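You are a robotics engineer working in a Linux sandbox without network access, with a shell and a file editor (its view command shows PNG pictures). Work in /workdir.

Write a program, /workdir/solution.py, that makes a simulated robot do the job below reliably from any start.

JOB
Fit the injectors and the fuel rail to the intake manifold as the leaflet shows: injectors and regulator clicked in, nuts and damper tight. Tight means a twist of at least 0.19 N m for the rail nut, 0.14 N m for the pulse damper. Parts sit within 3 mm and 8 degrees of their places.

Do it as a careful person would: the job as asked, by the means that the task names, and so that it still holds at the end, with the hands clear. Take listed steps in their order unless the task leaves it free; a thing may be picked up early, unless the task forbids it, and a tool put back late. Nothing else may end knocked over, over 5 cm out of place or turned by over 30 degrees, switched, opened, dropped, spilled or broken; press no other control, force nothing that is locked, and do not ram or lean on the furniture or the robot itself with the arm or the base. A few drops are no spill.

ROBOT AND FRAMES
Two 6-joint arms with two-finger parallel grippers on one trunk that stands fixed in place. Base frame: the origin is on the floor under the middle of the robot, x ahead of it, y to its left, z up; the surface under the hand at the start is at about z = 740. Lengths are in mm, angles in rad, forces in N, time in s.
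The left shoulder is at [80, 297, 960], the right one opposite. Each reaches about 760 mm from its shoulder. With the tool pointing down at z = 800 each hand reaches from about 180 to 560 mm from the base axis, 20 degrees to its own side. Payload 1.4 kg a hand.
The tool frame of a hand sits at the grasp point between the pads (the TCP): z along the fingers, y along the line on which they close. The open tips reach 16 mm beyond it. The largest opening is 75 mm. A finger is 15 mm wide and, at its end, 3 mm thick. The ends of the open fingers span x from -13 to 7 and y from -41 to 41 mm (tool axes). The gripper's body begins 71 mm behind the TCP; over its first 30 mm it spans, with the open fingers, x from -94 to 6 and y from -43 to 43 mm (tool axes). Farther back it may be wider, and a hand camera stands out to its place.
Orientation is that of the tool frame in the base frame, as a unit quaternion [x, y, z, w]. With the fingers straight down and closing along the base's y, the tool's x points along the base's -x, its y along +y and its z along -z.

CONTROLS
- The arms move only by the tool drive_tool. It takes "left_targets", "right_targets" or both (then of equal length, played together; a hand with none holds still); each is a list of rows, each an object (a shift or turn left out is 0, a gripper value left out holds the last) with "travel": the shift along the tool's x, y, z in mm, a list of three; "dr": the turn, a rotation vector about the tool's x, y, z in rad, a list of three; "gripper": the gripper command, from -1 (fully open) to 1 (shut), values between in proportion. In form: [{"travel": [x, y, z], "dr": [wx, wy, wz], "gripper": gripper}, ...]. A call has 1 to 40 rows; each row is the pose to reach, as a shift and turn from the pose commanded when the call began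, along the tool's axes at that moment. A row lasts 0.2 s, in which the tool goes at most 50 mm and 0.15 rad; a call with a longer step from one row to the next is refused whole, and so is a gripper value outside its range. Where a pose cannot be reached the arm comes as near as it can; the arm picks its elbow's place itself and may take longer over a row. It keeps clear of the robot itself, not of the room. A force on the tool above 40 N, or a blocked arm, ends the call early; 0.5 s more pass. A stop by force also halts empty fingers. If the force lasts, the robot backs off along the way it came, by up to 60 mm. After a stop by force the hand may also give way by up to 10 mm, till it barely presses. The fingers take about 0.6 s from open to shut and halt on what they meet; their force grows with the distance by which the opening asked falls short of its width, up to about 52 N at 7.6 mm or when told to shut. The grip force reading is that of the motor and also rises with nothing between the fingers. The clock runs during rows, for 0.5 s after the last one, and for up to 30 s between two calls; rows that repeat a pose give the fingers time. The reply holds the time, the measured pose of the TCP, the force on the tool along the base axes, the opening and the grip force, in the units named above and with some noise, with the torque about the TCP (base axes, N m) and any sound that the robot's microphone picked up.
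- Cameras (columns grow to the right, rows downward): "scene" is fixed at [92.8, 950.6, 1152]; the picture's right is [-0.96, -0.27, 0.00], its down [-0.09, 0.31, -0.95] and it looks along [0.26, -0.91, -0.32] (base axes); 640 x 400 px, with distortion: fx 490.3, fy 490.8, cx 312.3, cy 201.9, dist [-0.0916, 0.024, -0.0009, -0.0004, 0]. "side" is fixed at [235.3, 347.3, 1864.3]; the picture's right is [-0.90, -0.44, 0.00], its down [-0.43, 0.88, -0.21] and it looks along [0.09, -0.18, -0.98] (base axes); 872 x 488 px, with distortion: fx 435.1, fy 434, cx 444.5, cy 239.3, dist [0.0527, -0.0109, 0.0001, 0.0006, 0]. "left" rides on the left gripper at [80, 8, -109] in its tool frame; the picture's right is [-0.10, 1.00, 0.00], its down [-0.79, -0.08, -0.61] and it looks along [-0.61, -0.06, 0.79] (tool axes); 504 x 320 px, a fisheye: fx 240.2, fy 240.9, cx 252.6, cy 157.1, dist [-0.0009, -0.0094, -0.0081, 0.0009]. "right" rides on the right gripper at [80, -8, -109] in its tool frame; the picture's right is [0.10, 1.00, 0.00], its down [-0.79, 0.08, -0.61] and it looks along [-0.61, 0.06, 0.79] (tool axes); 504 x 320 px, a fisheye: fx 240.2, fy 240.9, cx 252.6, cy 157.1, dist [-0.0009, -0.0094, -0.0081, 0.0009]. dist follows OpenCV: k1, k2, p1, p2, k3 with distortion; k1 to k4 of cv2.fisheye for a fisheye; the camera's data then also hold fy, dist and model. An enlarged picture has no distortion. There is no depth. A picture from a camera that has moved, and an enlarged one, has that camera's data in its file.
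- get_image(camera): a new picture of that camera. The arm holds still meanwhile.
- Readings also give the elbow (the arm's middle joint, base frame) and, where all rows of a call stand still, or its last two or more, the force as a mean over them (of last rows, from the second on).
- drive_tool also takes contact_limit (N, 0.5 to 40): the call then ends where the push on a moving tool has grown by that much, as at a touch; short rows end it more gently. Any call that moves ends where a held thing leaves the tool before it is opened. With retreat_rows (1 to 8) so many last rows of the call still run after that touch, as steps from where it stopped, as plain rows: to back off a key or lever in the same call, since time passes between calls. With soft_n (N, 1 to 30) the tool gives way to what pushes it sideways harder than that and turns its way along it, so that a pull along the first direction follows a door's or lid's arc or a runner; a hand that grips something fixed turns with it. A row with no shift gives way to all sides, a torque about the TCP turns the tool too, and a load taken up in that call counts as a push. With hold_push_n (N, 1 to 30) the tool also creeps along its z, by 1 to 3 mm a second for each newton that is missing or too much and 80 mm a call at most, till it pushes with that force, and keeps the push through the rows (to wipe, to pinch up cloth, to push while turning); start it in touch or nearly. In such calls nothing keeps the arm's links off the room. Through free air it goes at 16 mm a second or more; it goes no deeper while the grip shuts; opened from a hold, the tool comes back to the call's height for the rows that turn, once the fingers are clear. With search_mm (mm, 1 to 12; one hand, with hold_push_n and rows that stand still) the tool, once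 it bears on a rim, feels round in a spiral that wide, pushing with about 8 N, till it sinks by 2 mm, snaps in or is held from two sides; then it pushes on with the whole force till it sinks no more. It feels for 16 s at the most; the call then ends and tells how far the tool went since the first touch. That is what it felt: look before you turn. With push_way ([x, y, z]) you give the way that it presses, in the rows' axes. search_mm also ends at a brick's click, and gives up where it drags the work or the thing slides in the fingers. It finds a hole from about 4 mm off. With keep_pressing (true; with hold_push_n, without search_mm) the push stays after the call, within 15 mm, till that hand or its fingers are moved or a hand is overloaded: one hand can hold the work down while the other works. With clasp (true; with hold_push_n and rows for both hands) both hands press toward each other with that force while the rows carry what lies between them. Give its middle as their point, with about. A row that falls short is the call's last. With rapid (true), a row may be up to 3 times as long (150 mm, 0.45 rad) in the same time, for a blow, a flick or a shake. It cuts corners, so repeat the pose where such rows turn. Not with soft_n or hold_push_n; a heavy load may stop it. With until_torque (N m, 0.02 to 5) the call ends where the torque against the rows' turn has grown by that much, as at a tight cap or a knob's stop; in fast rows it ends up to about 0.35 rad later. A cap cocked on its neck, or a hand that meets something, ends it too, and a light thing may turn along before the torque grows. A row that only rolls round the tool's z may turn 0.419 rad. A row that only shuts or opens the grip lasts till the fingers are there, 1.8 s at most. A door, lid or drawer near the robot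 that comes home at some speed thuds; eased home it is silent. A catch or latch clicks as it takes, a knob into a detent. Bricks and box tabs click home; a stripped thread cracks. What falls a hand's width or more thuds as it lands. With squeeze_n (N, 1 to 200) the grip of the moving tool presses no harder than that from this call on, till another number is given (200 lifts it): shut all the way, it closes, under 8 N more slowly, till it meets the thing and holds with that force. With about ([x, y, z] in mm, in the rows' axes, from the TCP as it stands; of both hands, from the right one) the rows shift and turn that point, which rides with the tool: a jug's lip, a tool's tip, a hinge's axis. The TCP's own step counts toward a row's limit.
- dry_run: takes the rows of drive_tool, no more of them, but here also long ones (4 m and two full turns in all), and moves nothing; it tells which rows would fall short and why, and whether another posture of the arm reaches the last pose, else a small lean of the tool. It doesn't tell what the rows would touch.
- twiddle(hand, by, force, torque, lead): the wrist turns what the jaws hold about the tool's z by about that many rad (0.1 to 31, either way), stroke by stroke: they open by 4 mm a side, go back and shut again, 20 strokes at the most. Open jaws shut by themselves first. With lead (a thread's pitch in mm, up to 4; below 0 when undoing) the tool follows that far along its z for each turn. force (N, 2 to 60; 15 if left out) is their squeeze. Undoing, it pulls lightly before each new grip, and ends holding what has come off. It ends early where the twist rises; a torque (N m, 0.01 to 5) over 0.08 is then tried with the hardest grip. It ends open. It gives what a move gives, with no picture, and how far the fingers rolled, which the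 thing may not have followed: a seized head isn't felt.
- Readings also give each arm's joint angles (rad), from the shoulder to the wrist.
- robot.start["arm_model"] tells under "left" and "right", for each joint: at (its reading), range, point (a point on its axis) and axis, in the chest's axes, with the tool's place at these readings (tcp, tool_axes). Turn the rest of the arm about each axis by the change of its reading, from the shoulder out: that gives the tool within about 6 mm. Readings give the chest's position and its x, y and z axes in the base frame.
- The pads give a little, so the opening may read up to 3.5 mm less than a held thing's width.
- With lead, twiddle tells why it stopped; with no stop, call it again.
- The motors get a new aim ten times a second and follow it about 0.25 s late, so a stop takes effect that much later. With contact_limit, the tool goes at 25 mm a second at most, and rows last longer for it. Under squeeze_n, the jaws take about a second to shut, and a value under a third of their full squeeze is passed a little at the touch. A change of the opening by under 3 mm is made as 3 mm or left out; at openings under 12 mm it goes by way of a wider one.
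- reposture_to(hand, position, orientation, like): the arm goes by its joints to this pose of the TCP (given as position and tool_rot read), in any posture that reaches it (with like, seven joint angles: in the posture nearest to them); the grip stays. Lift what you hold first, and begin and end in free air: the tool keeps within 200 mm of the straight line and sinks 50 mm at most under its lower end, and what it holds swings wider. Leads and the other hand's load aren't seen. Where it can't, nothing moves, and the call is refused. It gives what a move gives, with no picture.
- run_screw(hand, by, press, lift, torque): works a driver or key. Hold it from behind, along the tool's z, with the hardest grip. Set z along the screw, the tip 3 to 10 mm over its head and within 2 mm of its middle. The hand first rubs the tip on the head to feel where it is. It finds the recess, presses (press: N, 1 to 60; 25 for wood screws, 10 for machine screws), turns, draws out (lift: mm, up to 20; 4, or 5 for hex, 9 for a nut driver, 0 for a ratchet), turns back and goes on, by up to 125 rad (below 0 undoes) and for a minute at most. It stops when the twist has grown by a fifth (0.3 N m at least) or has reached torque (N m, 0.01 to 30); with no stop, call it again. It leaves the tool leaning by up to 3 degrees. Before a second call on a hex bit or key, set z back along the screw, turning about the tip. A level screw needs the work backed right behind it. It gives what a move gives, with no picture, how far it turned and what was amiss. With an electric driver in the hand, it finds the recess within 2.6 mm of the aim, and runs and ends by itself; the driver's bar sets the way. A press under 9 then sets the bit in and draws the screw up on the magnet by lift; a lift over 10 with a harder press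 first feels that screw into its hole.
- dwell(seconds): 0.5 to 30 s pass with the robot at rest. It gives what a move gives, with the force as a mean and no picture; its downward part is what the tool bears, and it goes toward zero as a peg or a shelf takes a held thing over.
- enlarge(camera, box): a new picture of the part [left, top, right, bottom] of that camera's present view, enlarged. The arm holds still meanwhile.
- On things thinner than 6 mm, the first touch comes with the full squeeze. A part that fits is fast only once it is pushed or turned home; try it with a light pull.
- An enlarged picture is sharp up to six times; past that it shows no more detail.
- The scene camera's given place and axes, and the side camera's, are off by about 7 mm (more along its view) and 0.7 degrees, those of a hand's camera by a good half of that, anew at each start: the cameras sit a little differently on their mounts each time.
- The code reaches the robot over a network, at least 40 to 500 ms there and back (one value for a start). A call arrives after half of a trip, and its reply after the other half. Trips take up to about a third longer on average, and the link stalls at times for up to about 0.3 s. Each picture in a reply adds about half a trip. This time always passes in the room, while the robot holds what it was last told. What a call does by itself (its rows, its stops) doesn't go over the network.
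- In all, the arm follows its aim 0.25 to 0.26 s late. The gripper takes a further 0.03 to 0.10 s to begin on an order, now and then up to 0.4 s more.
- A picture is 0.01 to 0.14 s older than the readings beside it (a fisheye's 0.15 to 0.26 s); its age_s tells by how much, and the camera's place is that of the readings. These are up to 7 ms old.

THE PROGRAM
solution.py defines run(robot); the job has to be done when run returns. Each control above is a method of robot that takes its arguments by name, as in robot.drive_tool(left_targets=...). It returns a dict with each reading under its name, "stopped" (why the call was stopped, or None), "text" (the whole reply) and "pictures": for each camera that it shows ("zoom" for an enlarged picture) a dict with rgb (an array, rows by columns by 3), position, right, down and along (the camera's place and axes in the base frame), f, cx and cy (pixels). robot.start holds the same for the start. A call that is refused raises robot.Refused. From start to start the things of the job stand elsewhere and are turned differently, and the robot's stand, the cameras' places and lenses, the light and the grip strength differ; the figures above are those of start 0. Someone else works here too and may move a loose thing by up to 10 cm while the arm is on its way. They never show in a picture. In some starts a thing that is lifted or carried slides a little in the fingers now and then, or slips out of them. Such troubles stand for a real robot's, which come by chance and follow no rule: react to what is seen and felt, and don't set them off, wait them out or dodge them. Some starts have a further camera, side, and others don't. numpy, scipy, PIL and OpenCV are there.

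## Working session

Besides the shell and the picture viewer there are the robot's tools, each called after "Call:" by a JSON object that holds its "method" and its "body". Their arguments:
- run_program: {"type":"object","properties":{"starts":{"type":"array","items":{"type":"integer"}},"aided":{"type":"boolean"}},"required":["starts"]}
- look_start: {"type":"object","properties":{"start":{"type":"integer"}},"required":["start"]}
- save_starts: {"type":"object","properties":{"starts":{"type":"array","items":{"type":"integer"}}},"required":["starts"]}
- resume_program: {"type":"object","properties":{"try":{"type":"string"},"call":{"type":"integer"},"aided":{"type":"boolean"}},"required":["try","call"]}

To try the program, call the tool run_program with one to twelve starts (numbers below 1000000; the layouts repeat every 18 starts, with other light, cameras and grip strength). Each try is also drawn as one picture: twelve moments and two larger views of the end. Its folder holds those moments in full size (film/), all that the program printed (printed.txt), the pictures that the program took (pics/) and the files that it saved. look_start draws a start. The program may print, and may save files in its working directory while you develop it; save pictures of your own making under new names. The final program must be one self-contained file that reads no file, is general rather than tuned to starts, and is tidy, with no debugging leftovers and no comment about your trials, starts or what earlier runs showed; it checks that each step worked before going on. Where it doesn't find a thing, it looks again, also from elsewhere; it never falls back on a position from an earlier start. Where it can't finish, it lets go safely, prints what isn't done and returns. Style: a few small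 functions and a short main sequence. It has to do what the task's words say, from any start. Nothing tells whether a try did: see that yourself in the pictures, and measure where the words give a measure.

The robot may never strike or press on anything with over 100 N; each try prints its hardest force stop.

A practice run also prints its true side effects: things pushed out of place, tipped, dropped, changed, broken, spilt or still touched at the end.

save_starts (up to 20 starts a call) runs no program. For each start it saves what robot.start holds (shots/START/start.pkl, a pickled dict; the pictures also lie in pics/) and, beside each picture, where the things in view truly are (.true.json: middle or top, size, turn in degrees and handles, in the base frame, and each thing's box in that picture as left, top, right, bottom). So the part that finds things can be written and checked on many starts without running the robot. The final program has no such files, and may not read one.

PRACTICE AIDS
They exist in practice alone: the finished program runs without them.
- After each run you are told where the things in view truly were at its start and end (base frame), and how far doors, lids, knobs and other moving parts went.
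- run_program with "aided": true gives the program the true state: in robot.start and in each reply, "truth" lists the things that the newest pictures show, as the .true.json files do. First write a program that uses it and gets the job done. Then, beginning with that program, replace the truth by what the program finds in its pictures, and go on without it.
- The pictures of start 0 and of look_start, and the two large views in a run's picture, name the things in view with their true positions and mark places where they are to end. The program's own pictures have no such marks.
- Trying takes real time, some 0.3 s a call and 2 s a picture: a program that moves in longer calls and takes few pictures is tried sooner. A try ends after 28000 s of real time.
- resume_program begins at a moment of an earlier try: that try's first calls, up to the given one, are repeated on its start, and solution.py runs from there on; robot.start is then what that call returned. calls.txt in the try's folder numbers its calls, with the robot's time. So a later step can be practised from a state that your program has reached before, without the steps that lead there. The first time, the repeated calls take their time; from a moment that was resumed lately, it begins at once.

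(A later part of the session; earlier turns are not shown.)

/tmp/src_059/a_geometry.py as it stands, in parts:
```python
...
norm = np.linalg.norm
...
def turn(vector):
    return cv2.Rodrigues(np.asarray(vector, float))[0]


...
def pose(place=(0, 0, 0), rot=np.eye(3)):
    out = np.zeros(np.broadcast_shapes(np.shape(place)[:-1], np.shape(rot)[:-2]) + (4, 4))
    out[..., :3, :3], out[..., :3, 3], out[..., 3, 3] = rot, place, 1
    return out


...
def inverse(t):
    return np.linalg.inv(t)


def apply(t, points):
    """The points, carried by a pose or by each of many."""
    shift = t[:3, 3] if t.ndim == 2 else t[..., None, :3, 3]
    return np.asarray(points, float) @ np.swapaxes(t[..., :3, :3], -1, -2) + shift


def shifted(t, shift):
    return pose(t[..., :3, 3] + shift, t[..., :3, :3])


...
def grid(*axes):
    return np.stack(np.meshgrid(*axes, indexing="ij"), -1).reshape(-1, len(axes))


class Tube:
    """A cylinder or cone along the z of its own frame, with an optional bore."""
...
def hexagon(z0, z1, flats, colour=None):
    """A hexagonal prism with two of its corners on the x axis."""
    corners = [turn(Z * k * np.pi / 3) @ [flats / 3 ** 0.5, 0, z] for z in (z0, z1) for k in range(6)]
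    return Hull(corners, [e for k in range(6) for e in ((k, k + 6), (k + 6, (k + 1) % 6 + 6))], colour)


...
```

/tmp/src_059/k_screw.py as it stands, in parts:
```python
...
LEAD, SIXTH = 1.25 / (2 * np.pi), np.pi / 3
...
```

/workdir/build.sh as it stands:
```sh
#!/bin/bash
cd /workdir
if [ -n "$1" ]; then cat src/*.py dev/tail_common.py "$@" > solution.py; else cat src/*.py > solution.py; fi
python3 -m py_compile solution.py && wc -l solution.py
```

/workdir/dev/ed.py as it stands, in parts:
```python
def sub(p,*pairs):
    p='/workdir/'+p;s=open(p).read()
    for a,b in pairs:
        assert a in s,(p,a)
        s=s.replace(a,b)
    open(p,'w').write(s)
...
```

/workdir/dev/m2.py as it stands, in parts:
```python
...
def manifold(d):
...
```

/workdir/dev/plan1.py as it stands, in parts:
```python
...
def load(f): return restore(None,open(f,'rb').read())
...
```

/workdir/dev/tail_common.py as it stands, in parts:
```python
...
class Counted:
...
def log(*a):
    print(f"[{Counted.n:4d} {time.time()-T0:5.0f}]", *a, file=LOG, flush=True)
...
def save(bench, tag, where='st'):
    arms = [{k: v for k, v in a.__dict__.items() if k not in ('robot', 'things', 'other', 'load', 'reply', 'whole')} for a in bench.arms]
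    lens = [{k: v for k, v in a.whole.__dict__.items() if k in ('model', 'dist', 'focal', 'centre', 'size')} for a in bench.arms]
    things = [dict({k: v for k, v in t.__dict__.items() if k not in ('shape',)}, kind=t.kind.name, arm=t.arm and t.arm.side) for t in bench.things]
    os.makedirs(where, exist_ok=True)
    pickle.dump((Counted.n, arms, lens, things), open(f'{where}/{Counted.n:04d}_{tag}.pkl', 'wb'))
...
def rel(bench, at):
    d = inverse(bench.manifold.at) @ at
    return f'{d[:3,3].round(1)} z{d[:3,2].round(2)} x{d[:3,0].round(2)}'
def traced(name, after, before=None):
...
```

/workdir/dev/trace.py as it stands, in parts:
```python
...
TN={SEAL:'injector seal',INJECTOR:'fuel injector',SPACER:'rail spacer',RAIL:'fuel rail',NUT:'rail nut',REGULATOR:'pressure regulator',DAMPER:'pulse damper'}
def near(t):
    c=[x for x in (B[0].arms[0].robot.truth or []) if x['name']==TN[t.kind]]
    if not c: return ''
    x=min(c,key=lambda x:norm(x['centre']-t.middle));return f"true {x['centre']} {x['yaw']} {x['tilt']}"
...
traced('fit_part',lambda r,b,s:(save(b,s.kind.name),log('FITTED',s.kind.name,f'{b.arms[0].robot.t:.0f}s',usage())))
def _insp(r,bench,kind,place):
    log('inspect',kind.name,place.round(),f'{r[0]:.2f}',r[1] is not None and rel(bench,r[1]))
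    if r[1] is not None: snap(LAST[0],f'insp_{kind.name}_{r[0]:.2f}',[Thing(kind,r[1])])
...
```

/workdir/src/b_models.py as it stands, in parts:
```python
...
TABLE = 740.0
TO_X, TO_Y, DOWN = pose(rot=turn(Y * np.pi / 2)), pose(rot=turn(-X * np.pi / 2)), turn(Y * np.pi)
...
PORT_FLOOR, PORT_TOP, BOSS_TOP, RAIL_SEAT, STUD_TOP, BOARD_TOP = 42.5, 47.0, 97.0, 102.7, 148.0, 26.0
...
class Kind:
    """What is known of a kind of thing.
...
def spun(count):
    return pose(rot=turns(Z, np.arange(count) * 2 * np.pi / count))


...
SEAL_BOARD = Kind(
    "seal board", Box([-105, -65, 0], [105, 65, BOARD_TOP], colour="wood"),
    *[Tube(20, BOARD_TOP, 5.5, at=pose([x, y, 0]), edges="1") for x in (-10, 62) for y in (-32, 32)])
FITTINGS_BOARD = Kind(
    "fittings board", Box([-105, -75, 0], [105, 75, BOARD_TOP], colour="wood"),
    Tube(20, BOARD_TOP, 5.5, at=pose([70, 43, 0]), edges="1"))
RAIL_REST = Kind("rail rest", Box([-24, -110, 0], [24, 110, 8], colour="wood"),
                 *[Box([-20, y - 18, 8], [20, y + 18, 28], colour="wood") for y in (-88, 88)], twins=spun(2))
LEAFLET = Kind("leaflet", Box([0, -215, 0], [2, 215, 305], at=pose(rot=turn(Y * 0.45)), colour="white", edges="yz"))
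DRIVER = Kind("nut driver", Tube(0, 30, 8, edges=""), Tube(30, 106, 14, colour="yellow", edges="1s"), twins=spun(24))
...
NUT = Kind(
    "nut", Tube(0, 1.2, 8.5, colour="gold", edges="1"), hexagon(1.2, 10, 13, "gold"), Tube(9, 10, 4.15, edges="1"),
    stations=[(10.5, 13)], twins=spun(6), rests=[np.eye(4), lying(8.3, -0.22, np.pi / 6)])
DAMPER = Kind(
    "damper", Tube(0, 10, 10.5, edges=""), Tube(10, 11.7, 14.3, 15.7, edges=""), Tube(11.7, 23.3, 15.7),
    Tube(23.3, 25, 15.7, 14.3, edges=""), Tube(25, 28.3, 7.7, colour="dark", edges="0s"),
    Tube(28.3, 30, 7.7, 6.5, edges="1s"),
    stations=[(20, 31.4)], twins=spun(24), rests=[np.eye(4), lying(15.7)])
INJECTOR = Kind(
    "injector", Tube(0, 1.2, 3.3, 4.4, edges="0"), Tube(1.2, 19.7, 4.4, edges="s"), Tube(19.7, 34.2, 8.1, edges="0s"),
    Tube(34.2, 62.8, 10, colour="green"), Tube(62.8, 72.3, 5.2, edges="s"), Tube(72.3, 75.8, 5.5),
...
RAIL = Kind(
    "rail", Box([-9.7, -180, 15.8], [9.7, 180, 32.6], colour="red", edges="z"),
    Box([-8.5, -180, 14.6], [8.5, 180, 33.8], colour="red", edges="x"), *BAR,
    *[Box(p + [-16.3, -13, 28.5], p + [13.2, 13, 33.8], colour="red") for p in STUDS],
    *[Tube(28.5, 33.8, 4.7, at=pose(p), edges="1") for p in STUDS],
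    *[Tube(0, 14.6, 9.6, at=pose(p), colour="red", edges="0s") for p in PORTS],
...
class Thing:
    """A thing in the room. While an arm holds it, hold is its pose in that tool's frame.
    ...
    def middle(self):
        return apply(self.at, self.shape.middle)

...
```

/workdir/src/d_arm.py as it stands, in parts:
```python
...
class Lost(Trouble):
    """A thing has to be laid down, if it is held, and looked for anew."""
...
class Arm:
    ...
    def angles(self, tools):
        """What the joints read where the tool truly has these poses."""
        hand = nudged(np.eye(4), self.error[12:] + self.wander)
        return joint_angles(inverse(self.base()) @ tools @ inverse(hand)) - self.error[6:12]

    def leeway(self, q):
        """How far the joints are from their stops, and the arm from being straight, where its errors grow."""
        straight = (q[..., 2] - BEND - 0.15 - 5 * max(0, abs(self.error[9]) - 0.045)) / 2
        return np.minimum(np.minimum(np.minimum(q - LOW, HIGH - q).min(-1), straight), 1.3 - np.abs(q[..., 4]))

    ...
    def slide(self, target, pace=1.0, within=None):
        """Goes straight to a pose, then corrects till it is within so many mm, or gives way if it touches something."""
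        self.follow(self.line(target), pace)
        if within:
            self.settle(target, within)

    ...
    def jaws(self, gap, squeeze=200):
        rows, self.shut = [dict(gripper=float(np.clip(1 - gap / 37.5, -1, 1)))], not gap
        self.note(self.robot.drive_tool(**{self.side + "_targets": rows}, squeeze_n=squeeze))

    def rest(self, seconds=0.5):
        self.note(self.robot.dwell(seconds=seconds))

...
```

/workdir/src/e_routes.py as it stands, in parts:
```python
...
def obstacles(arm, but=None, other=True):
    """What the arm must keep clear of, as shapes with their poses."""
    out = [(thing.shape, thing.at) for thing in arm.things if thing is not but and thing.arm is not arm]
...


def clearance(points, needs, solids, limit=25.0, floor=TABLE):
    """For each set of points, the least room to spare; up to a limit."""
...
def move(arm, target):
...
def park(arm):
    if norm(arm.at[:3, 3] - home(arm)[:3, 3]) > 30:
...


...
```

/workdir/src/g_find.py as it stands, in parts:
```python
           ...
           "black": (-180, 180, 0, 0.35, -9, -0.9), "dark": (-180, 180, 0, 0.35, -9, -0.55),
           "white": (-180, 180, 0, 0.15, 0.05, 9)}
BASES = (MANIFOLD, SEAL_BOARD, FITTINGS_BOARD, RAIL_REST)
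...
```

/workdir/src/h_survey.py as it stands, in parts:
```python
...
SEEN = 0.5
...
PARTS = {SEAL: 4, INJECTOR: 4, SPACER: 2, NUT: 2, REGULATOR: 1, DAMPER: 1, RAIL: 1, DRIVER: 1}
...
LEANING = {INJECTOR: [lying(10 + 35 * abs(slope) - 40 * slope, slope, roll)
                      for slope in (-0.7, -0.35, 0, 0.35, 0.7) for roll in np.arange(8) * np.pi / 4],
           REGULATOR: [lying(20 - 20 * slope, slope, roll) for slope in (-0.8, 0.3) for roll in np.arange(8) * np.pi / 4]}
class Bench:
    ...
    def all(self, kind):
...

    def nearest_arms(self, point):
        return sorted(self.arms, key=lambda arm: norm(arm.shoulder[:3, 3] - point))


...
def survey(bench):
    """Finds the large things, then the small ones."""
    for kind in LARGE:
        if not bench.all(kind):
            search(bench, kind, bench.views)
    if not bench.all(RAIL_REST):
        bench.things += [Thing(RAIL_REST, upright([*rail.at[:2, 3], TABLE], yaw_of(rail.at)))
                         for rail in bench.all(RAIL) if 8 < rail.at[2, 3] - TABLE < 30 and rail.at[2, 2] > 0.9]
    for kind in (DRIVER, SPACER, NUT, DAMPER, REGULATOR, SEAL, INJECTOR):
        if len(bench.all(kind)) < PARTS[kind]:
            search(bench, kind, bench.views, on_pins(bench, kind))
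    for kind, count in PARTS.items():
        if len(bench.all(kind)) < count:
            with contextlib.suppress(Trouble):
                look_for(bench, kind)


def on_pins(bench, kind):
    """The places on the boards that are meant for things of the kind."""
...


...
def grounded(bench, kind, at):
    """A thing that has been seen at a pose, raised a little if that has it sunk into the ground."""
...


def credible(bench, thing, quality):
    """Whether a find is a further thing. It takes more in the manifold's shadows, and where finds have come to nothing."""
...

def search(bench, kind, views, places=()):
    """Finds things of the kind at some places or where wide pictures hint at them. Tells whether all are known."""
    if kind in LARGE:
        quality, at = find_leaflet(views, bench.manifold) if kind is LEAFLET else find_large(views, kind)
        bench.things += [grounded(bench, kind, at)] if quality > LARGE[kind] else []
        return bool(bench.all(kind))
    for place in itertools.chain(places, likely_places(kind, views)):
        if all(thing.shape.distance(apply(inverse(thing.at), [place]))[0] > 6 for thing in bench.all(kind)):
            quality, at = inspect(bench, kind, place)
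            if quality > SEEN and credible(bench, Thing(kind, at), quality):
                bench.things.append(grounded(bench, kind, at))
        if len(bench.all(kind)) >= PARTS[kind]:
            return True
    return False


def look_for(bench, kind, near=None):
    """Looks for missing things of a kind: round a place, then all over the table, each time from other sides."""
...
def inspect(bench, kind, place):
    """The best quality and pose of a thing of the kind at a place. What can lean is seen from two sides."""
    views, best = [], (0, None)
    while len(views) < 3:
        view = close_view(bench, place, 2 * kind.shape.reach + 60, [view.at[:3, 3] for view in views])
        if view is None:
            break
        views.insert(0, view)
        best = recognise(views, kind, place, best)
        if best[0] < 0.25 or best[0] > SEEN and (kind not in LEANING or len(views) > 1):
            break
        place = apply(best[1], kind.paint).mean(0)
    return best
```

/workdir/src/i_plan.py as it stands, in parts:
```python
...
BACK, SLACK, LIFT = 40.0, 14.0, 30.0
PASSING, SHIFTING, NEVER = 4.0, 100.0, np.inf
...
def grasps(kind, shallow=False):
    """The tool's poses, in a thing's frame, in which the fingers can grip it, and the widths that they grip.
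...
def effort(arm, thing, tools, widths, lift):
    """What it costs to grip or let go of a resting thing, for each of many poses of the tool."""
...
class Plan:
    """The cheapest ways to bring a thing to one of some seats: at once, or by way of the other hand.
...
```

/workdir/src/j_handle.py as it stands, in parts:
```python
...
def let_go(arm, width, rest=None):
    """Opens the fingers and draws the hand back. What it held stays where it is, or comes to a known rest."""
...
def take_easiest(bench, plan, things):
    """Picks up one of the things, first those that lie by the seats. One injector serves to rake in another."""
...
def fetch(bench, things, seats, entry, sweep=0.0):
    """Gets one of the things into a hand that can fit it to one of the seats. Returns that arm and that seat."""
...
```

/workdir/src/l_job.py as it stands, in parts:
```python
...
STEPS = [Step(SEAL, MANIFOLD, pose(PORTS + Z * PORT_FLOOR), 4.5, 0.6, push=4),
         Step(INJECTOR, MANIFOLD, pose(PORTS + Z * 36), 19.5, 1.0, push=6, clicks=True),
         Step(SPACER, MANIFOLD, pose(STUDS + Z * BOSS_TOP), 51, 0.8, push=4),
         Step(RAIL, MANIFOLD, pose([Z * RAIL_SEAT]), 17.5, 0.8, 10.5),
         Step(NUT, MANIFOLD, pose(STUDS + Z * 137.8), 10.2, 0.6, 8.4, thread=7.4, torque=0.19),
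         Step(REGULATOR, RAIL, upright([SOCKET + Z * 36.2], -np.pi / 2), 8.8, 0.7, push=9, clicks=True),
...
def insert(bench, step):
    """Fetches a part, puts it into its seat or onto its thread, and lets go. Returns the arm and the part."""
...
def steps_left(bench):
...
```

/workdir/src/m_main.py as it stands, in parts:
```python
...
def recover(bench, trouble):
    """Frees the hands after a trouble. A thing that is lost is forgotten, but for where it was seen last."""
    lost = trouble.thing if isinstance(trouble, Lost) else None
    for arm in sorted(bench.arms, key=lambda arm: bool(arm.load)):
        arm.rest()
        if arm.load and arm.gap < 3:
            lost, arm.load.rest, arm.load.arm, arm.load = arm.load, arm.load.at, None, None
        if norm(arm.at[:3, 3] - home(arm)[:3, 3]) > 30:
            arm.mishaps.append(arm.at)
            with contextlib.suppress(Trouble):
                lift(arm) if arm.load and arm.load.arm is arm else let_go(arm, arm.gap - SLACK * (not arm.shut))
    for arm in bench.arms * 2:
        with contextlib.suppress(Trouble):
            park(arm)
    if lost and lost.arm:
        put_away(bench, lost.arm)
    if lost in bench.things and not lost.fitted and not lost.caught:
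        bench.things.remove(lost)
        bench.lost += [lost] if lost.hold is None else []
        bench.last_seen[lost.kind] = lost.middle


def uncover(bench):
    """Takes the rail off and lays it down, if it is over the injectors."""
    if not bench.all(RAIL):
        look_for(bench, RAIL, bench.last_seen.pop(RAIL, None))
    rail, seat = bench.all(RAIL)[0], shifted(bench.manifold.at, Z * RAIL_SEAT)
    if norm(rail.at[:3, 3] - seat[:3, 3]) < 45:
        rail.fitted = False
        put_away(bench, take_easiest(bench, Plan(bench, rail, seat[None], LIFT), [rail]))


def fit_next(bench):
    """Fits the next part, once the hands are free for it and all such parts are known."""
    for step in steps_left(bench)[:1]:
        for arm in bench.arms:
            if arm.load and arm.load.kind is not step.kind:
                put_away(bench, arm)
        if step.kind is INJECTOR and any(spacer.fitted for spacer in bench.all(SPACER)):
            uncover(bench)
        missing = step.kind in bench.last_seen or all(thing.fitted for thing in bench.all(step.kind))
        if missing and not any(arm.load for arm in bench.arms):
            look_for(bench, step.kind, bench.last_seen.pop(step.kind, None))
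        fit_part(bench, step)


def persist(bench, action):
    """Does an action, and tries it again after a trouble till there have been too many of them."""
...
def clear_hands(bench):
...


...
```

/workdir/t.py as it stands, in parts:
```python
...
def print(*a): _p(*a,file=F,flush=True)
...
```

View /tmp/a.png

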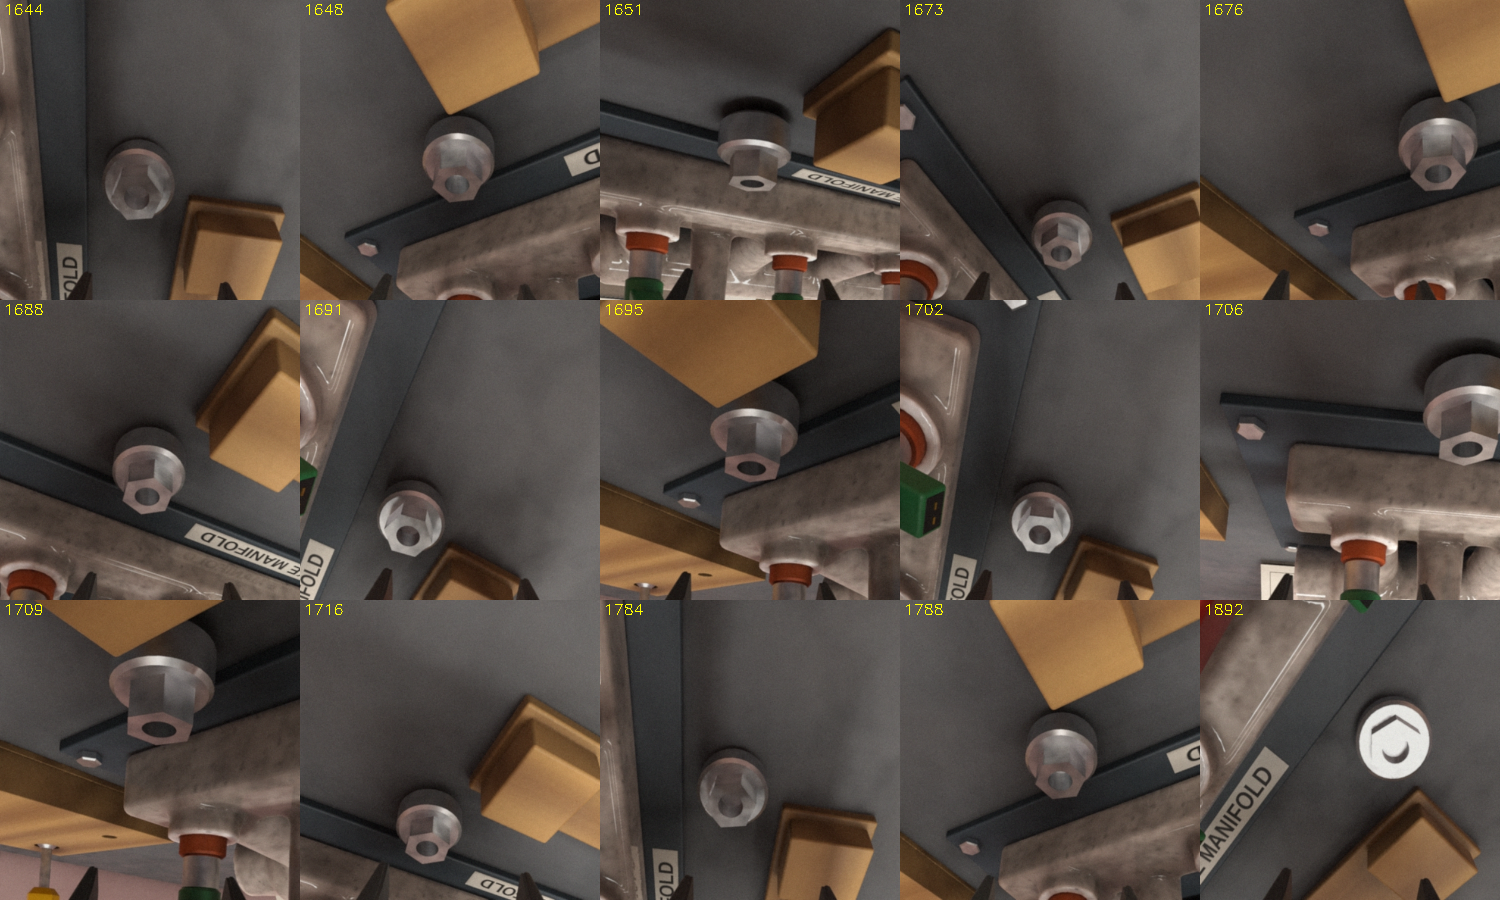

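```bash
cd /workdir && python3 - <<'E'
import sys; sys.path.insert(0,'dev')
from ed import *
sub('src/b_models.py',
('''INJECTOR = Kind(
    "injector",''','''# A part that has fallen on its head is gripped with a leaning hand, so that it can be laid on its side.
UPTURNED = {
    NUT: Kind("nut", hexagon(0, 8.8, 13, "gold"), Tube(8.8, 10, 8.5, colour="gold"), Tube(4, 10, 4.15, edges="1"),
              stations=[(0, 17)], spine=pose(Z * 11, turn(Y * 0.95)), twins=spun(6)),
    DAMPER: Kind("damper", Tube(0, 5, 7.7, edges=""), Tube(5, 18.3, 15.7, colour="grey", edges="1s"),
                 Tube(18.3, 20, 15.7, 14.3, edges="1"), hexagon(20, 30, 19, "grey"), Tube(22, 30, 5, edges="1"),
                 stations=[(0, 31.4)], spine=pose(Z * 14, turn(Y * 0.95)), twins=spun(6))}
INJECTOR = Kind(
    "injector",'''))
sub('src/g_find.py',
('''"white": (-180, 180, 0, 0.15, 0.05, 9)}''','''"white": (-180, 180, 0, 0.15, 0.05, 9), "grey": (-180, 180, 0, 0.35, -9, 9)}'''))
sub('src/h_survey.py',
('''    def nearest_arms(self, point):''','''    def either_way(self, kind):
        return self.all(kind) + self.all(UPTURNED.get(kind))

    def nearest_arms(self, point):'''),
('''        if len(bench.all(kind)) < count:''','''        if len(bench.either_way(kind)) < count:'''),
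('''def search(bench, kind, views, places=()):''','''def take_in(bench, kind, place):
    """Inspects a place, and takes note of a further thing of the kind that is there, if only on its head."""
    quality, at = inspect(bench, kind, place)
    if quality > SEEN and credible(bench, Thing(kind, at), quality):
        bench.things.append(grounded(bench, kind, at))
    elif quality > 0.25 and kind in UPTURNED:
        take_in(bench, UPTURNED[kind], Thing(kind, at).middle)


def search(bench, kind, views, places=()):'''),
('''[place]))[0] > 6 for thing in bench.all(kind)):
            quality, at = inspect(bench, kind, place)
            if quality > SEEN and credible(bench, Thing(kind, at), quality):
                bench.things.append(grounded(bench, kind, at))
        if len(bench.all(kind)) >= PARTS[kind]:''','''[place]))[0] > 6 for thing in bench.either_way(kind)):
            take_in(bench, kind, place)
        if len(bench.either_way(kind)) >= PARTS[kind]:'''),
('''What can lean is seen from two sides."""''','''What leans or is upturned is seen from two sides."""'''),
('''(kind not in LEANING or len(views) > 1):''','''(kind not in (*LEANING, *UPTURNED.values()) or len(views) > 1):'''))
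sub('src/m_main.py',
('bench.last_seen[lost.kind] =','bench.last_seen[lost.kind.name] ='),
('bench.last_seen.pop(RAIL, None)','bench.last_seen.pop(RAIL.name, None)'),
('''def fit_next(bench):''','''def turn_over(bench, kind):
    """Takes up a part of the kind that stands on its head, if there is one, to be laid on its side."""
    for thing in bench.all(UPTURNED.get(kind)):
        take_easiest(bench, Plan(bench, thing, thing.at[None], LIFT), [thing])
        thing.kind, thing.shape, thing.hold = kind, kind.shape, thing.hold @ pose(Z * kind.shape.high[2], DOWN)
        raise Lost(thing, "was on its head")


def fit_next(bench):'''),
('''        missing = step.kind in bench.last_seen or all(thing.fitted for thing in bench.all(step.kind))
        if missing and not any(arm.load for arm in bench.arms):
            look_for(bench, step.kind, bench.last_seen.pop(step.kind, None))
''','''        missing = step.kind.name in bench.last_seen or all(thing.fitted for thing in bench.either_way(step.kind))
        if not any(arm.load for arm in bench.arms):
            if missing:
                look_for(bench, step.kind, bench.last_seen.pop(step.kind.name, None))
            turn_over(bench, step.kind)
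'''))
E
OMP_NUM_THREADS=1 python3 - <<'E'
exec(open('dev/lib.py').read())
for k in UPTURNED.values():
    for sh in (False,True):
        t,w=grasps(k,sh)
        print(k.name,sh,len(t),np.round(np.arctan2(t[:,2,0]*-1,-t[:,2,2]),2)[:50], k.shape.tips)
t,w=grasps(NUT);print(np.round(np.arctan2(t[:,2,0]*-1,-t[:,2,2]),2))
E
grep -n last_seen src/*.py
```

```text
nut False 11 [-1.1  -0.95 -0.8  -0.65 -0.5  -0.35 -0.2  -0.05  0.1   0.25  0.4 ] [[0. 0. 6.]]
nut True 41 [ 2.33  2.48  2.63  2.78  2.93  3.08 -3.05 -2.9  -2.75 -2.6  -2.45 -2.3  -2.15 -2.   -1.85 -1.7  -1.55 -1.4  -1.25 -1.1  -0.95 -0.8  -0.65 -0.5  -0.35 -0.2  -0.05  0.1
  0.25  0.4   0.55  0.7   0.85  1.    1.15  1.3   1.45  1.6   1.75  1.9   2.05] [[0. 0. 6.]]
damper False 11 [-1.1  -0.95 -0.8  -0.65 -0.5  -0.35 -0.2  -0.05  0.1   0.25  0.4 ] [[ 0.  0. 26.]]
damper True 41 [ 2.33  2.48  2.63  2.78  2.93  3.08 -3.05 -2.9  -2.75 -2.6  -2.45 -2.3  -2.15 -2.   -1.85 -1.7  -1.55 -1.4  -1.25 -1.1  -0.95 -0.8  -0.65 -0.5  -0.35 -0.2  -0.05  0.1
  0.25  0.4   0.55  0.7   0.85  1.    1.15  1.3   1.45  1.6   1.75  1.9   2.05] [[ 0.  0. 26.]]
[-0.15  0.    0.15  0.3   0.45  0.6   0.75  0.9   1.05  1.2   1.35]
src/h_survey.py:21:        self.things, self.lost, self.last_seen, self.views = [self.manifold], [], {}, []
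src/m_main.py:52:        bench.last_seen[lost.kind.name] = lost.middle
src/m_main.py:58:        look_for(bench, RAIL, bench.last_seen.pop(RAIL.name, None))
src/m_main.py:81:        missing = step.kind.name in bench.last_seen or all(thing.fitted for thing in bench.either_way(step.kind))
src/m_main.py:84:                look_for(bench, step.kind, bench.last_seen.pop(step.kind.name, None))
```

```bash
cd /workdir && sed -i 's/turn(Y \* 0.95)/turn(-Y * 0.95)/' src/b_models.py && cat > dev/flip.py <<'E'
TN.update({UPTURNED[NUT]:'rail nut',UPTURNED[DAMPER]:'pulse damper'})
traced('turn_over',lambda *a:0,lambda b,k:b.all(UPTURNED.get(k)) and log('TURN_OVER',k.name))
_pa=put_away
def put_away(b,arm):
    t=arm.load;_pa(b,arm);log('  laid',rel(b,t.at))
def tilt_of(b,kind,p):
    b.arms[0].robot.get_image(camera='scene');c=[x for x in b.arms[0].robot.truth if x['name']==TN[kind]]
    for a in b.arms:
        a.robot.get_image(camera=a.side);c+=[x for x in a.robot.truth if x['name']==TN[kind]]
    log('TRUTH',[(x['centre'],x['tilt']) for x in c])
    return min(c,key=lambda x:norm(x['centre']-p))['tilt'] if c else 0
def drop(b,kind):
    name=kind.name
    if name in b.last_seen: look_for(b,kind,b.last_seen.pop(name))
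    if b.all(UPTURNED[kind]): return None
    things=sorted(b.all(kind),key=lambda t:t.middle[2])[:1]
    arm=things[0].arm or take_easiest(b,Plan(b,things[0],shifted(b.manifold.at,[26,0,150])[None],LIFT),things)
    t=arm.load;ch=np.random.default_rng(0)
    places=apply(b.manifold.at,grid(range(-100,100,20),range(-420,421,20),[0]))
    room=clearance(places[:,None]+12*Z,0.0,obstacles(arm,other=False),80,-np.inf)-np.abs(places[:,1]-300*arm.sign)/30
    p=places[np.argsort(-room)[:8]]
    rots=Rotation.random(6000,ch).as_matrix();rots=rots[rots[:,2,2]<-.75]
    at=pose(p[ch.integers(0,8,len(rots)*6)]+np.outer(np.repeat([60,90,120,150,190,230],len(rots)),Z),np.tile(rots,(6,1,1)))
    tools=at@inverse(t.hold);cost=effort(arm,t,tools,round(arm.gap),LIFT)
    cost=np.where(cost<NEVER,at[:,2,3]/60+3*np.arccos(-at[:,2,2])+1/np.maximum(arm.leeway(arm.angles(tools)),.01)/10,NEVER)
    i=cost.argmin();log('DROP',name,cost[i],rel(b,at[i]))
    park(arm.other);move(arm,tools[i]);let_go(arm,arm.gap+20)
    t.rest=shifted(t.rest,-Z*(t.rest[2,3]-TABLE));b.things.remove(t);b.last_seen[name]=t.middle;park(arm)
    return t.middle
def refetch(b,step):
    kind=step.kind
    for arm in b.arms:
        if arm.load and arm.load.kind is not kind: put_away(b,arm)
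    if not any(a.load for a in b.arms):
        if kind.name in b.last_seen or not b.either_way(kind): look_for(b,kind,b.last_seen.pop(kind.name,None))
        turn_over(b,kind)
    things=sorted(b.all(kind),key=lambda t:t.middle[2]-100*bool(t.arm))[:1]
    host=shifted(b.manifold.at,Z*RAIL_SEAT*(step.host is RAIL))
    seats=pose(apply(host,step.seats[:,:3,3])+Z*step.thread)
    arm,seat=fetch(b,things,seats,step.entry-step.thread,SIXTH)
    log('FETCHED',kind.name,arm.side);put_away(b,arm);park(arm)
def body(b):
    persist(b,get_bearings);persist(b,survey)
    for step in (STEPS[4],STEPS[6]):
        try:
            for _ in range(3):
                p=persist(b,lambda b:drop(b,step.kind))
                if p is None or tilt_of(b,step.kind,p)>160: break
            save(b,'dropped');log('DROPPED',step.kind.name)
            persist(b,lambda b:refetch(b,step))
        except Trouble as t: log('GAVE UP',t);clear_hands(b)
E
sed -i 's/^def _insp(r,bench,kind,place):/def _insp(r,bench,kind,place):\n    if kind in UPTURNED.values(): log("UPTURNED")/' dev/trace.py
sed -i 's/^KINDS = .*/KINDS = {k.name: k for k in list(globals().values()) if isinstance(k, Kind)}; KINDS.update({"up " + k.name: k for k in UPTURNED.values()})/; s/kind=t.kind.name, arm=/kind="up " * (t.kind in UPTURNED.values()) + t.kind.name, arm=/' dev/tail_common.py
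./build.sh dev/trace.py dev/flip.py
```

```text
2697 solution.py
```

Call:
{"method": "run_program", "body": {"starts": [4,14], "aided": true}}

```text
start 4: the program ran to its end; ended at 2521 s after 1554 calls; force stops 13, the hardest at 44 N; side effects: fr nut1 on the floor; picture: runs/071_start4/film.png
truly, at the start (base frame, mm): injector seal middle [390.0, 298.0, 772.0], turned -90.0 degrees; injector seal middle [414.0, 266.0, 772.0], turned -90.0 degrees; injector seal middle [390.0, 234.0, 772.0], turned -90.0 degrees; injector seal middle [414.0, 202.0, 772.0], turned -90.0 degrees; rail spacer middle [373.0, -301.0, 783.0], turned -90.0 degrees; rail spacer middle [373.0, -351.0, 783.0], turned -90.0 degrees; fuel rail middle [381.0, -31.0, 777.0], turned -92.0 degrees; fuel injector middle [519.0, 142.0, 755.0], turned -32.0 degrees; fuel injector middle [429.0, 426.0, 749.0], turned 141.0 degrees; fuel injector middle [316.0, 235.0, 749.0], turned -1.0 degrees; fuel injector middle [542.0, 391.0, 749.0], turned 132.0 degrees; rail nut middle [433.0, -301.0, 771.0], turned -90.0 degrees; rail nut middle [433.0, -351.0, 771.0], turned -90.0 degrees; pressure regulator middle [483.0, -472.0, 758.0], turned -4.0 degrees; pulse damper middle [402.0, -394.0, 781.0], turned -90.0 degrees; rail rest middle [367.0, -31.0, 754.0], turned -92.0 degrees
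truly, at the end (base frame, mm): injector seal middle [390.0, 298.0, 772.0], turned -90.0 degrees; injector seal middle [414.0, 266.0, 772.0], turned -90.0 degrees; injector seal middle [390.0, 234.0, 772.0], turned -90.0 degrees; injector seal middle [414.0, 202.0, 772.0], turned -90.0 degrees; rail spacer middle [644.0, -549.0, 783.0], turned -73.0 degrees; rail spacer middle [658.0, -575.0, 783.0], turned -80.0 degrees; fuel rail middle [381.0, -31.0, 777.0], turned -92.0 degrees; fuel injector middle [519.0, 142.0, 755.0], turned -32.0 degrees; fuel injector middle [429.0, 426.0, 749.0], turned 141.0 degrees; fuel injector middle [316.0, 235.0, 749.0], turned -1.0 degrees; fuel injector middle [542.0, 391.0, 749.0], turned 132.0 degrees; rail nut middle [708.0, -517.0, 771.0], turned -81.0 degrees; rail nut middle [-929.0, -588.0, 5.0], turned 146.0 degrees; pressure regulator middle [497.0, -515.0, 755.0], turned -101.0 degrees; pulse damper middle [693.0, -613.0, 781.0], turned -81.0 degrees; number three inlet cap middle [433.0, 510.0, 762.0], turned -90.0 degrees
Trouble: the right arm was stopped on its way.
Trouble: the nut is not where it was.
Trouble: no further nut is to be found.
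Trouble: the right arm was stopped on its way.
Trouble: the right arm was stopped on its way.
Trouble: the right arm was stopped on its way.
Trouble: the right arm was stopped on its way.
Trouble: a move of the right arm was refused: row 1 steps farther than a row can; nothing moved.
Trouble: the right arm was stopped on its way.
Trouble: the right arm was stopped on its way.
Trouble: the right arm was stopped on its way.
Trouble: the right arm was stopped on its way.
Trouble: the right arm was stopped on its way.
Trouble: a move of the right arm was refused: row 1 steps farther than a row can; nothing moved.
Trouble: the right arm was stopped on its way.
Trouble: the right arm was stopped on its way.
Trouble: a move of the right arm was refused: row 1 steps farther than a row can; nothing moved.
Trouble: the right arm was stopped on its way.
Trouble: the damper is not where it was.
Trouble: no further damper is to be found.
ambda>
    p=persist(b,lambda b:drop(b,step.kind))
                         ~~~~^^^^^^^^^^^^^
  File "solution.py", line 2663, in drop
    arm=things[0].arm or take_easiest(b,Plan(b,things[0],shifted(b.manifold.at,[26,0,150])[None],LIFT),things)
        ~~~~~~^^^
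IndexError: list index out of range

start 14: the program ran to its end; ended at 628 s after 435 calls; force stops 1, the hardest at 40 N; side effects: fr board is still touched; picture: runs/071_start14/film.png
truly, at the start (base frame, mm): injector seal middle [390.0, 348.0, 772.0], turned -90.0 degrees; injector seal middle [414.0, 316.0, 772.0], turned -90.0 degrees; injector seal middle [390.0, 284.0, 772.0], turned -90.0 degrees; injector seal middle [414.0, 252.0, 772.0], turned -90.0 degrees; rail spacer middle [474.0, -314.0, 783.0], turned -75.0 degrees; rail spacer middle [487.0, -363.0, 783.0], turned -75.0 degrees; fuel rail middle [386.0, -10.0, 777.0], turned -82.0 degrees; fuel injector middle [453.0, 414.0, 749.0], turned -72.0 degrees; fuel injector middle [633.0, 204.0, 753.0], turned 7.0 degrees; fuel injector middle [315.0, 321.0, 749.0], turned -97.0 degrees; fuel injector middle [592.0, 255.0, 749.0], turned 145.0 degrees; rail nut middle [532.0, -299.0, 771.0], turned -75.0 degrees; rail nut middle [545.0, -347.0, 771.0], turned -75.0 degrees; pressure regulator middle [625.0, -219.0, 763.0], turned -108.0 degrees; pulse damper middle [527.0, -396.0, 781.0], turned -75.0 degrees; fittings board middle [558.0, -339.0, 753.0], turned -75.0 degrees
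truly, at the end (base frame, mm): injector seal middle [390.0, 348.0, 772.0], turned -90.0 degrees; injector seal middle [414.0, 316.0, 772.0], turned -90.0 degrees; injector seal middle [390.0, 284.0, 772.0], turned -90.0 degrees; injector seal middle [414.0, 252.0, 772.0], turned -90.0 degrees; rail spacer middle [650.0, -478.0, 783.0], turned -76.0 degrees; rail spacer middle [663.0, -528.0, 783.0], turned -76.0 degrees; fuel rail middle [386.0, -10.0, 777.0], turned -82.0 degrees; fuel injector middle [453.0, 414.0, 749.0], turned -72.0 degrees; fuel injector middle [633.0, 204.0, 753.0], turned 7.0 degrees; fuel injector middle [315.0, 321.0, 749.0], turned -97.0 degrees; fuel injector middle [592.0, 255.0, 749.0], turned 145.0 degrees; rail nut middle [704.0, -449.0, 773.0], turned -82.0 degrees; rail nut middle [723.0, -511.0, 771.0], turned -74.0 degrees; pressure regulator middle [625.0, -219.0, 763.0], turned -108.0 degrees; pulse damper middle [704.0, -561.0, 781.0], turned -75.0 degrees; yellow nut driver middle [817.0, -519.0, 808.0], turned -65.0 degrees
Trouble: the right arm was stopped on its way.
Trouble: the right arm falls short.
Trouble: the right arm falls short.
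Trouble: the right arm falls short.
Trouble: the right arm falls short.
Trouble: the right arm falls short.
Trouble: the right arm falls short.
Trouble: the right arm falls short.
Trouble: the right arm falls short.
Trouble: the right arm falls short.
Trouble: the right arm falls short.
Trouble: the right arm falls short.
Trouble: the right arm falls short.
Trouble: the right arm falls short.
Trouble: the right arm falls short.
Trouble: the right arm falls short.
Trouble: the right arm falls short.
Trouble: the right arm falls short.
Trouble: the right arm falls short.
Trouble: the right arm falls short.
Trouble: the right arm falls short.
Trouble: the right arm falls short.
Trouble: the right arm falls short.
Trouble: the right arm falls short.
Trouble: the right arm falls short.
Trouble: the right arm falls short.
Trouble: the right arm falls short.
Trouble: the right arm falls short.
Trouble: the right arm falls short.
Trouble: the right arm falls short.
Trouble: the right arm falls short.
Trouble: the right arm falls short.
Trouble: the right arm falls short.
Trouble: the right arm falls short.
Trouble: the right arm falls short.
Trouble: the right arm falls short.
Trouble: the right arm falls short.
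Trouble: the right arm falls short.
Trouble: the right arm falls short.
Trouble: the right arm falls short.
```

```bash
cd /workdir && cp keep/v2.py solution.py; for r in 071_start14 071_start4; do echo == $r; awk '/SURVEY/{f=1} f' runs/$r/log.txt | sed -E 's/ +/ /g' | cut -c1-230 | head -22; done
```

```text
== 071_start14
[ 148 164] SURVEY {} [487.85 -0.16 740. ] cpu 74s mem 353M
[ 150 166] grip right nut h10 t0.45 [ 57. -300.4 26.1] z[-0.01 -0.01 1. ] x[-0.97 -0.26 -0.01]
[ 154 168] look right nut 0.76 moved [ 0.6 -0.6 -2.4] [ 57.6 -301. 23.7] z[-0.01 -0. 1. ] x[-0.96 -0.28 -0.01]
[ 159 170] look right nut 0.76 moved [-0.5 0.7 0.9] [ 57.2 -300.3 24.6] z[-0.01 0. 1. ] x[-0.96 -0.28 -0.01]
[ 161 171] gripped r F [0. 0.3 0.1] gap 11.8 [ 57. -299.5 35.1]
[ 164 173] hold right 0.68 [-0.3 0.5 -0. -0.5 -0.6 -0.1] gap 11.8
[ 164 173] DROP nut inf [-100. -400. 60.] z[-0.51 -0.19 -0.84] x[-0.7 -0.47 0.54]
[ 165 178] !! drive_tool stopped in row 16 (right hand): the force on the tool passed its limit at 40 N (the readings are from after the stop); the commanded pose is now the measured one {} ['stops so far: 1, the hardest at 40 N',
[ 165 178] TROUBLE the right arm was stopped on its way <follow <follow_ <move <drop <<lambda> <persist
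[ 170 186] recovered None
[ 170 186] grip right nut h10 t0.45 [ 69.4 -349.3 26.7] z[0.01 0. 1. ] x[-0.27 -0.96 0.01]
[ 171 188] !! drive_tool None {} ['heard: thud', 'stops so far: 1, the hardest at 40 N']
[ 172 190] TROUBLE the right arm falls short <follow <follow_ <move <grip <pick_up <take_easiest <drop <<lambda> <persist
[ 177 198] recovered None
[ 177 198] grip right nut h10 t0.45 [ 69.4 -349.3 26.7] z[0.01 0. 1. ] x[-0.27 -0.96 0.01]
[ 179 203] TROUBLE the right arm falls short <follow <follow_ <move <grip <pick_up <take_easiest <drop <<lambda> <persist
[ 184 212] recovered None
[ 184 212] grip right nut h10 t0.60 [ 69.4 -349.3 26.7] z[0.01 0. 1. ] x[-0.27 -0.96 0.01]
[ 186 217] TROUBLE the right arm falls short <follow <follow_ <move <grip <pick_up <take_easiest <drop <<lambda> <persist
[ 191 225] recovered None
[ 191 226] grip right nut h10 t0.45 [ 69.4 -349.3 26.7] z[0.01 0. 1. ] x[-0.27 -0.96 0.01]
[ 193 233] TROUBLE the right arm falls short <follow <follow_ <move <grip <pick_up <take_easiest <drop <<lambda> <persist
== 071_start4
[ 137 155] SURVEY {} [467.42 -51.37 740. ] cpu 77s mem 356M
[ 138 157] grip right nut h10 t0.45 [ -42.8 -302. 26.1] z[-0.01 0. 1. ] x[-1. -0. -0.01]
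[ 142 158] look right nut 0.79 moved [ 0.7 -0.7 -1. ] [ -42.1 -302.6 25. ] z[-0.01 0.01 1. ] x[-1. -0. -0.01]
[ 146 160] look right nut 0.80 moved [-0.3 -1.6 0.4] [ -42.5 -304.3 25.5] z[-0. 0.01 1. ] x[-1. 0.01 -0. ]
[ 149 161] gripped r F [-0.1 0.7 0.4] gap 11.9 [ -42.2 -304.5 35.6]
[ 152 163] hold right 0.72 [-0.1 -0.2 -0.7 0.6 0.1 -0.2] gap 11.9
[ 152 163] DROP nut inf [ -80. -420. 60.] z[-0.51 -0.19 -0.84] x[-0.7 -0.47 0.54]
[ 153 171] !! drive_tool stopped in row 17 (right hand): the force on the tool passed its limit at 44 N (the readings are from after the stop); the commanded pose is now the measured one {} ['stops so far: 1, the hardest at 44 N',
[ 153 171] TROUBLE the right arm was stopped on its way <follow <follow_ <move <drop <<lambda> <persist
[ 158 179] recovered None
[ 158 179] grip right nut h10 t0.45 [ -42.9 -251.9 26.1] z[-0.01 0. 1. ] x[-0.5 -0.87 -0.01]
[ 159 179] !! drive_tool None {} ['heard: thud, thud', 'stops so far: 1, the hardest at 44 N']
[ 162 181] look right nut 0.15 moved [0. 0. 0.] [ -42.9 -251.9 26.1] z[-0.01 0. 1. ] x[-0.5 -0.87 -0.01]
[ 162 181] TROUBLE the nut is not where it was <look <grip <pick_up <take_easiest <drop <<lambda> <persist
[ 166 183] recovered None
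[ 166 183] LOOK_FOR nut [ 424.42 -303.22 771.1 ]
[ 173 187] inspect nut [ 424. -303. 778.] 0.06 [ -43.5 -250.3 34.2] z[-0.66 0.72 -0.22] x[-0.24 -0.48 -0.85]
[ 183 197] inspect nut [ 507. -524. 745.] 0.39 [ 38.2 -468. 8.8] z[-0.96 0.19 -0.22] x[ 0.09 -0.52 -0.85]
[ 190 204] UPTURNED
[ 190 204] inspect nut [ 501. -518. 748.] 0.34 [ 22.3 -457.9 0.1] z[-0. -0.01 1. ] x[-0.76 -0.65 -0. ]
[ 193 206] inspect nut [ 732. -537. 745.] 0.15 [ 274.9 -482.7 8.6] z[ 0.13 0.97 -0.22] x[-0.52 -0.12 -0.84]
[ 200 212] inspect nut [520. 177. 763.] 0.14 [ 56.6 231.7 7.1] z[-0.02 0.98 -0.21] x[-0.5 -0.2 -0.85]
```

View /workdir/runs/071_start14/film.png

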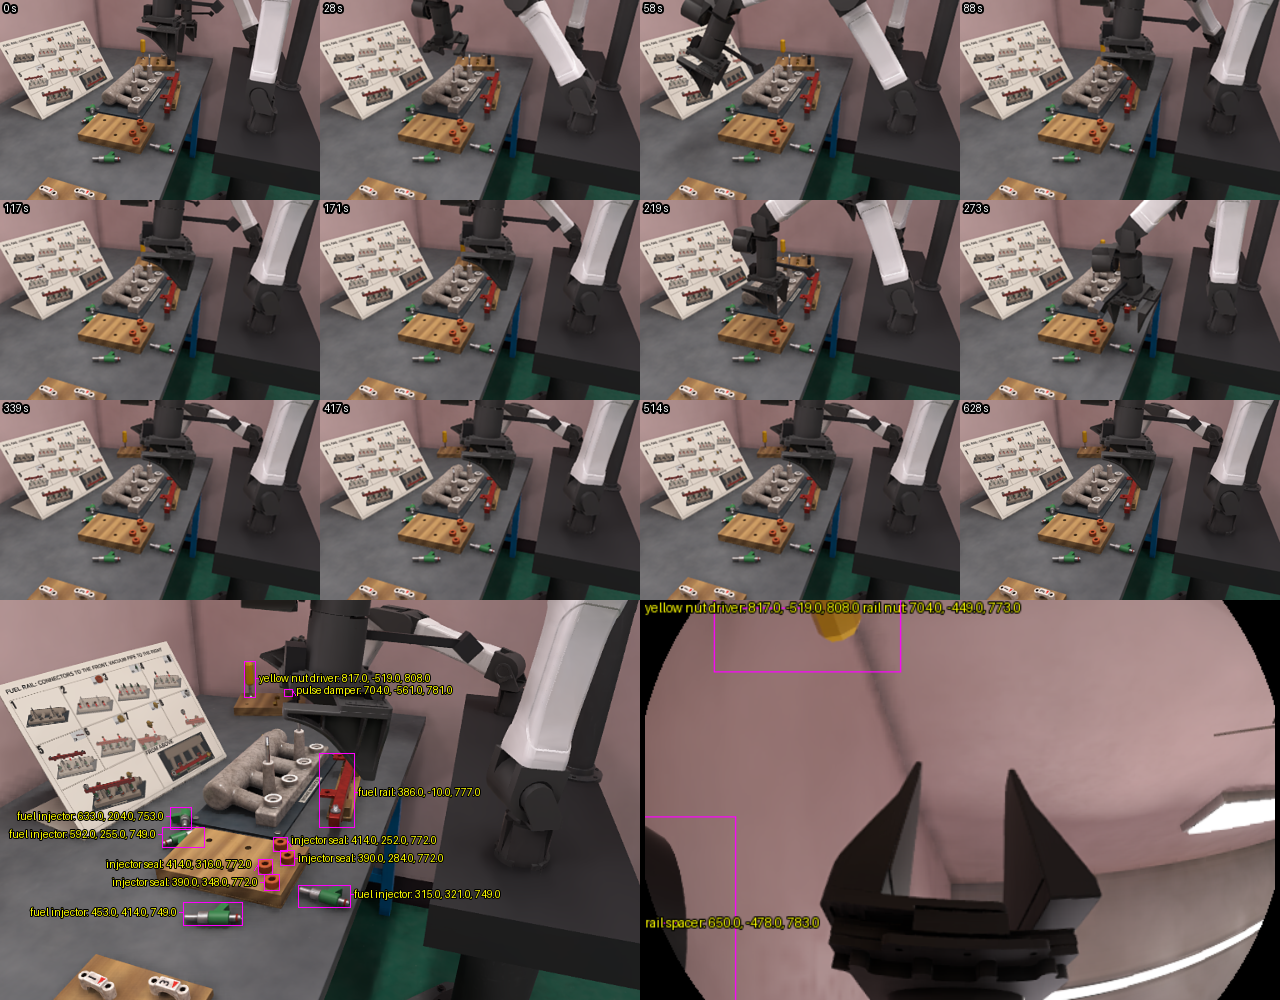

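```bash
cd /workdir && cat > dev/flip2.py <<'E'
TN.update({UPTURNED[NUT]:'rail nut',UPTURNED[DAMPER]:'pulse damper'})
traced('turn_over',lambda *a:0,lambda b,k:b.all(UPTURNED.get(k)) and log('TURN_OVER',k.name))
_pa=put_away
def put_away(b,arm):
    t=arm.load;_pa(b,arm);log('  laid',rel(b,t.at));arm.robot.get_image(camera=arm.side);log(near(t))
def body(b):
    a=b.arms[0];a.slide(shifted(a.at,Z*130),0.6);a.jaws(75)
    persist(b,get_bearings)
    for kind in (SEAL_BOARD,FITTINGS_BOARD,RAIL_REST,LEAFLET): search(b,kind,b.views)
    for step in STEPS[:-1]:
        host=b.all(step.host)[0].at
        for s in step.seats:
            t=Thing(step.kind,pose(apply(host,s[:3,3]),s[:3,:3]));t.seat,t.fitted,t.sunk=t.rest,True,step.entry;b.things.append(t)
    search(b,DRIVER,b.views,on_pins(b,DRIVER))
    log('SURVEY',[t.kind.name for t in b.things]);save(b,'survey')
    b.last_seen['damper']=apply(b.manifold.at,[-85,-110,45])
    for _ in range(7):
        if Counted.n>620 or not steps_left(b): break
        try: fit_next(b)
        except Trouble as t: recover(b,t)
    log('LEFT',[s.kind.name for s in steps_left(b)])
_lf=look_for
def look_for(b,kind,near=None):
    global sweep
    def sweep(*a): raise RuntimeError('would sweep')
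    _lf(b,kind,near)
E
./build.sh dev/trace.py dev/flip2.py
```

```text
2672 solution.py
```

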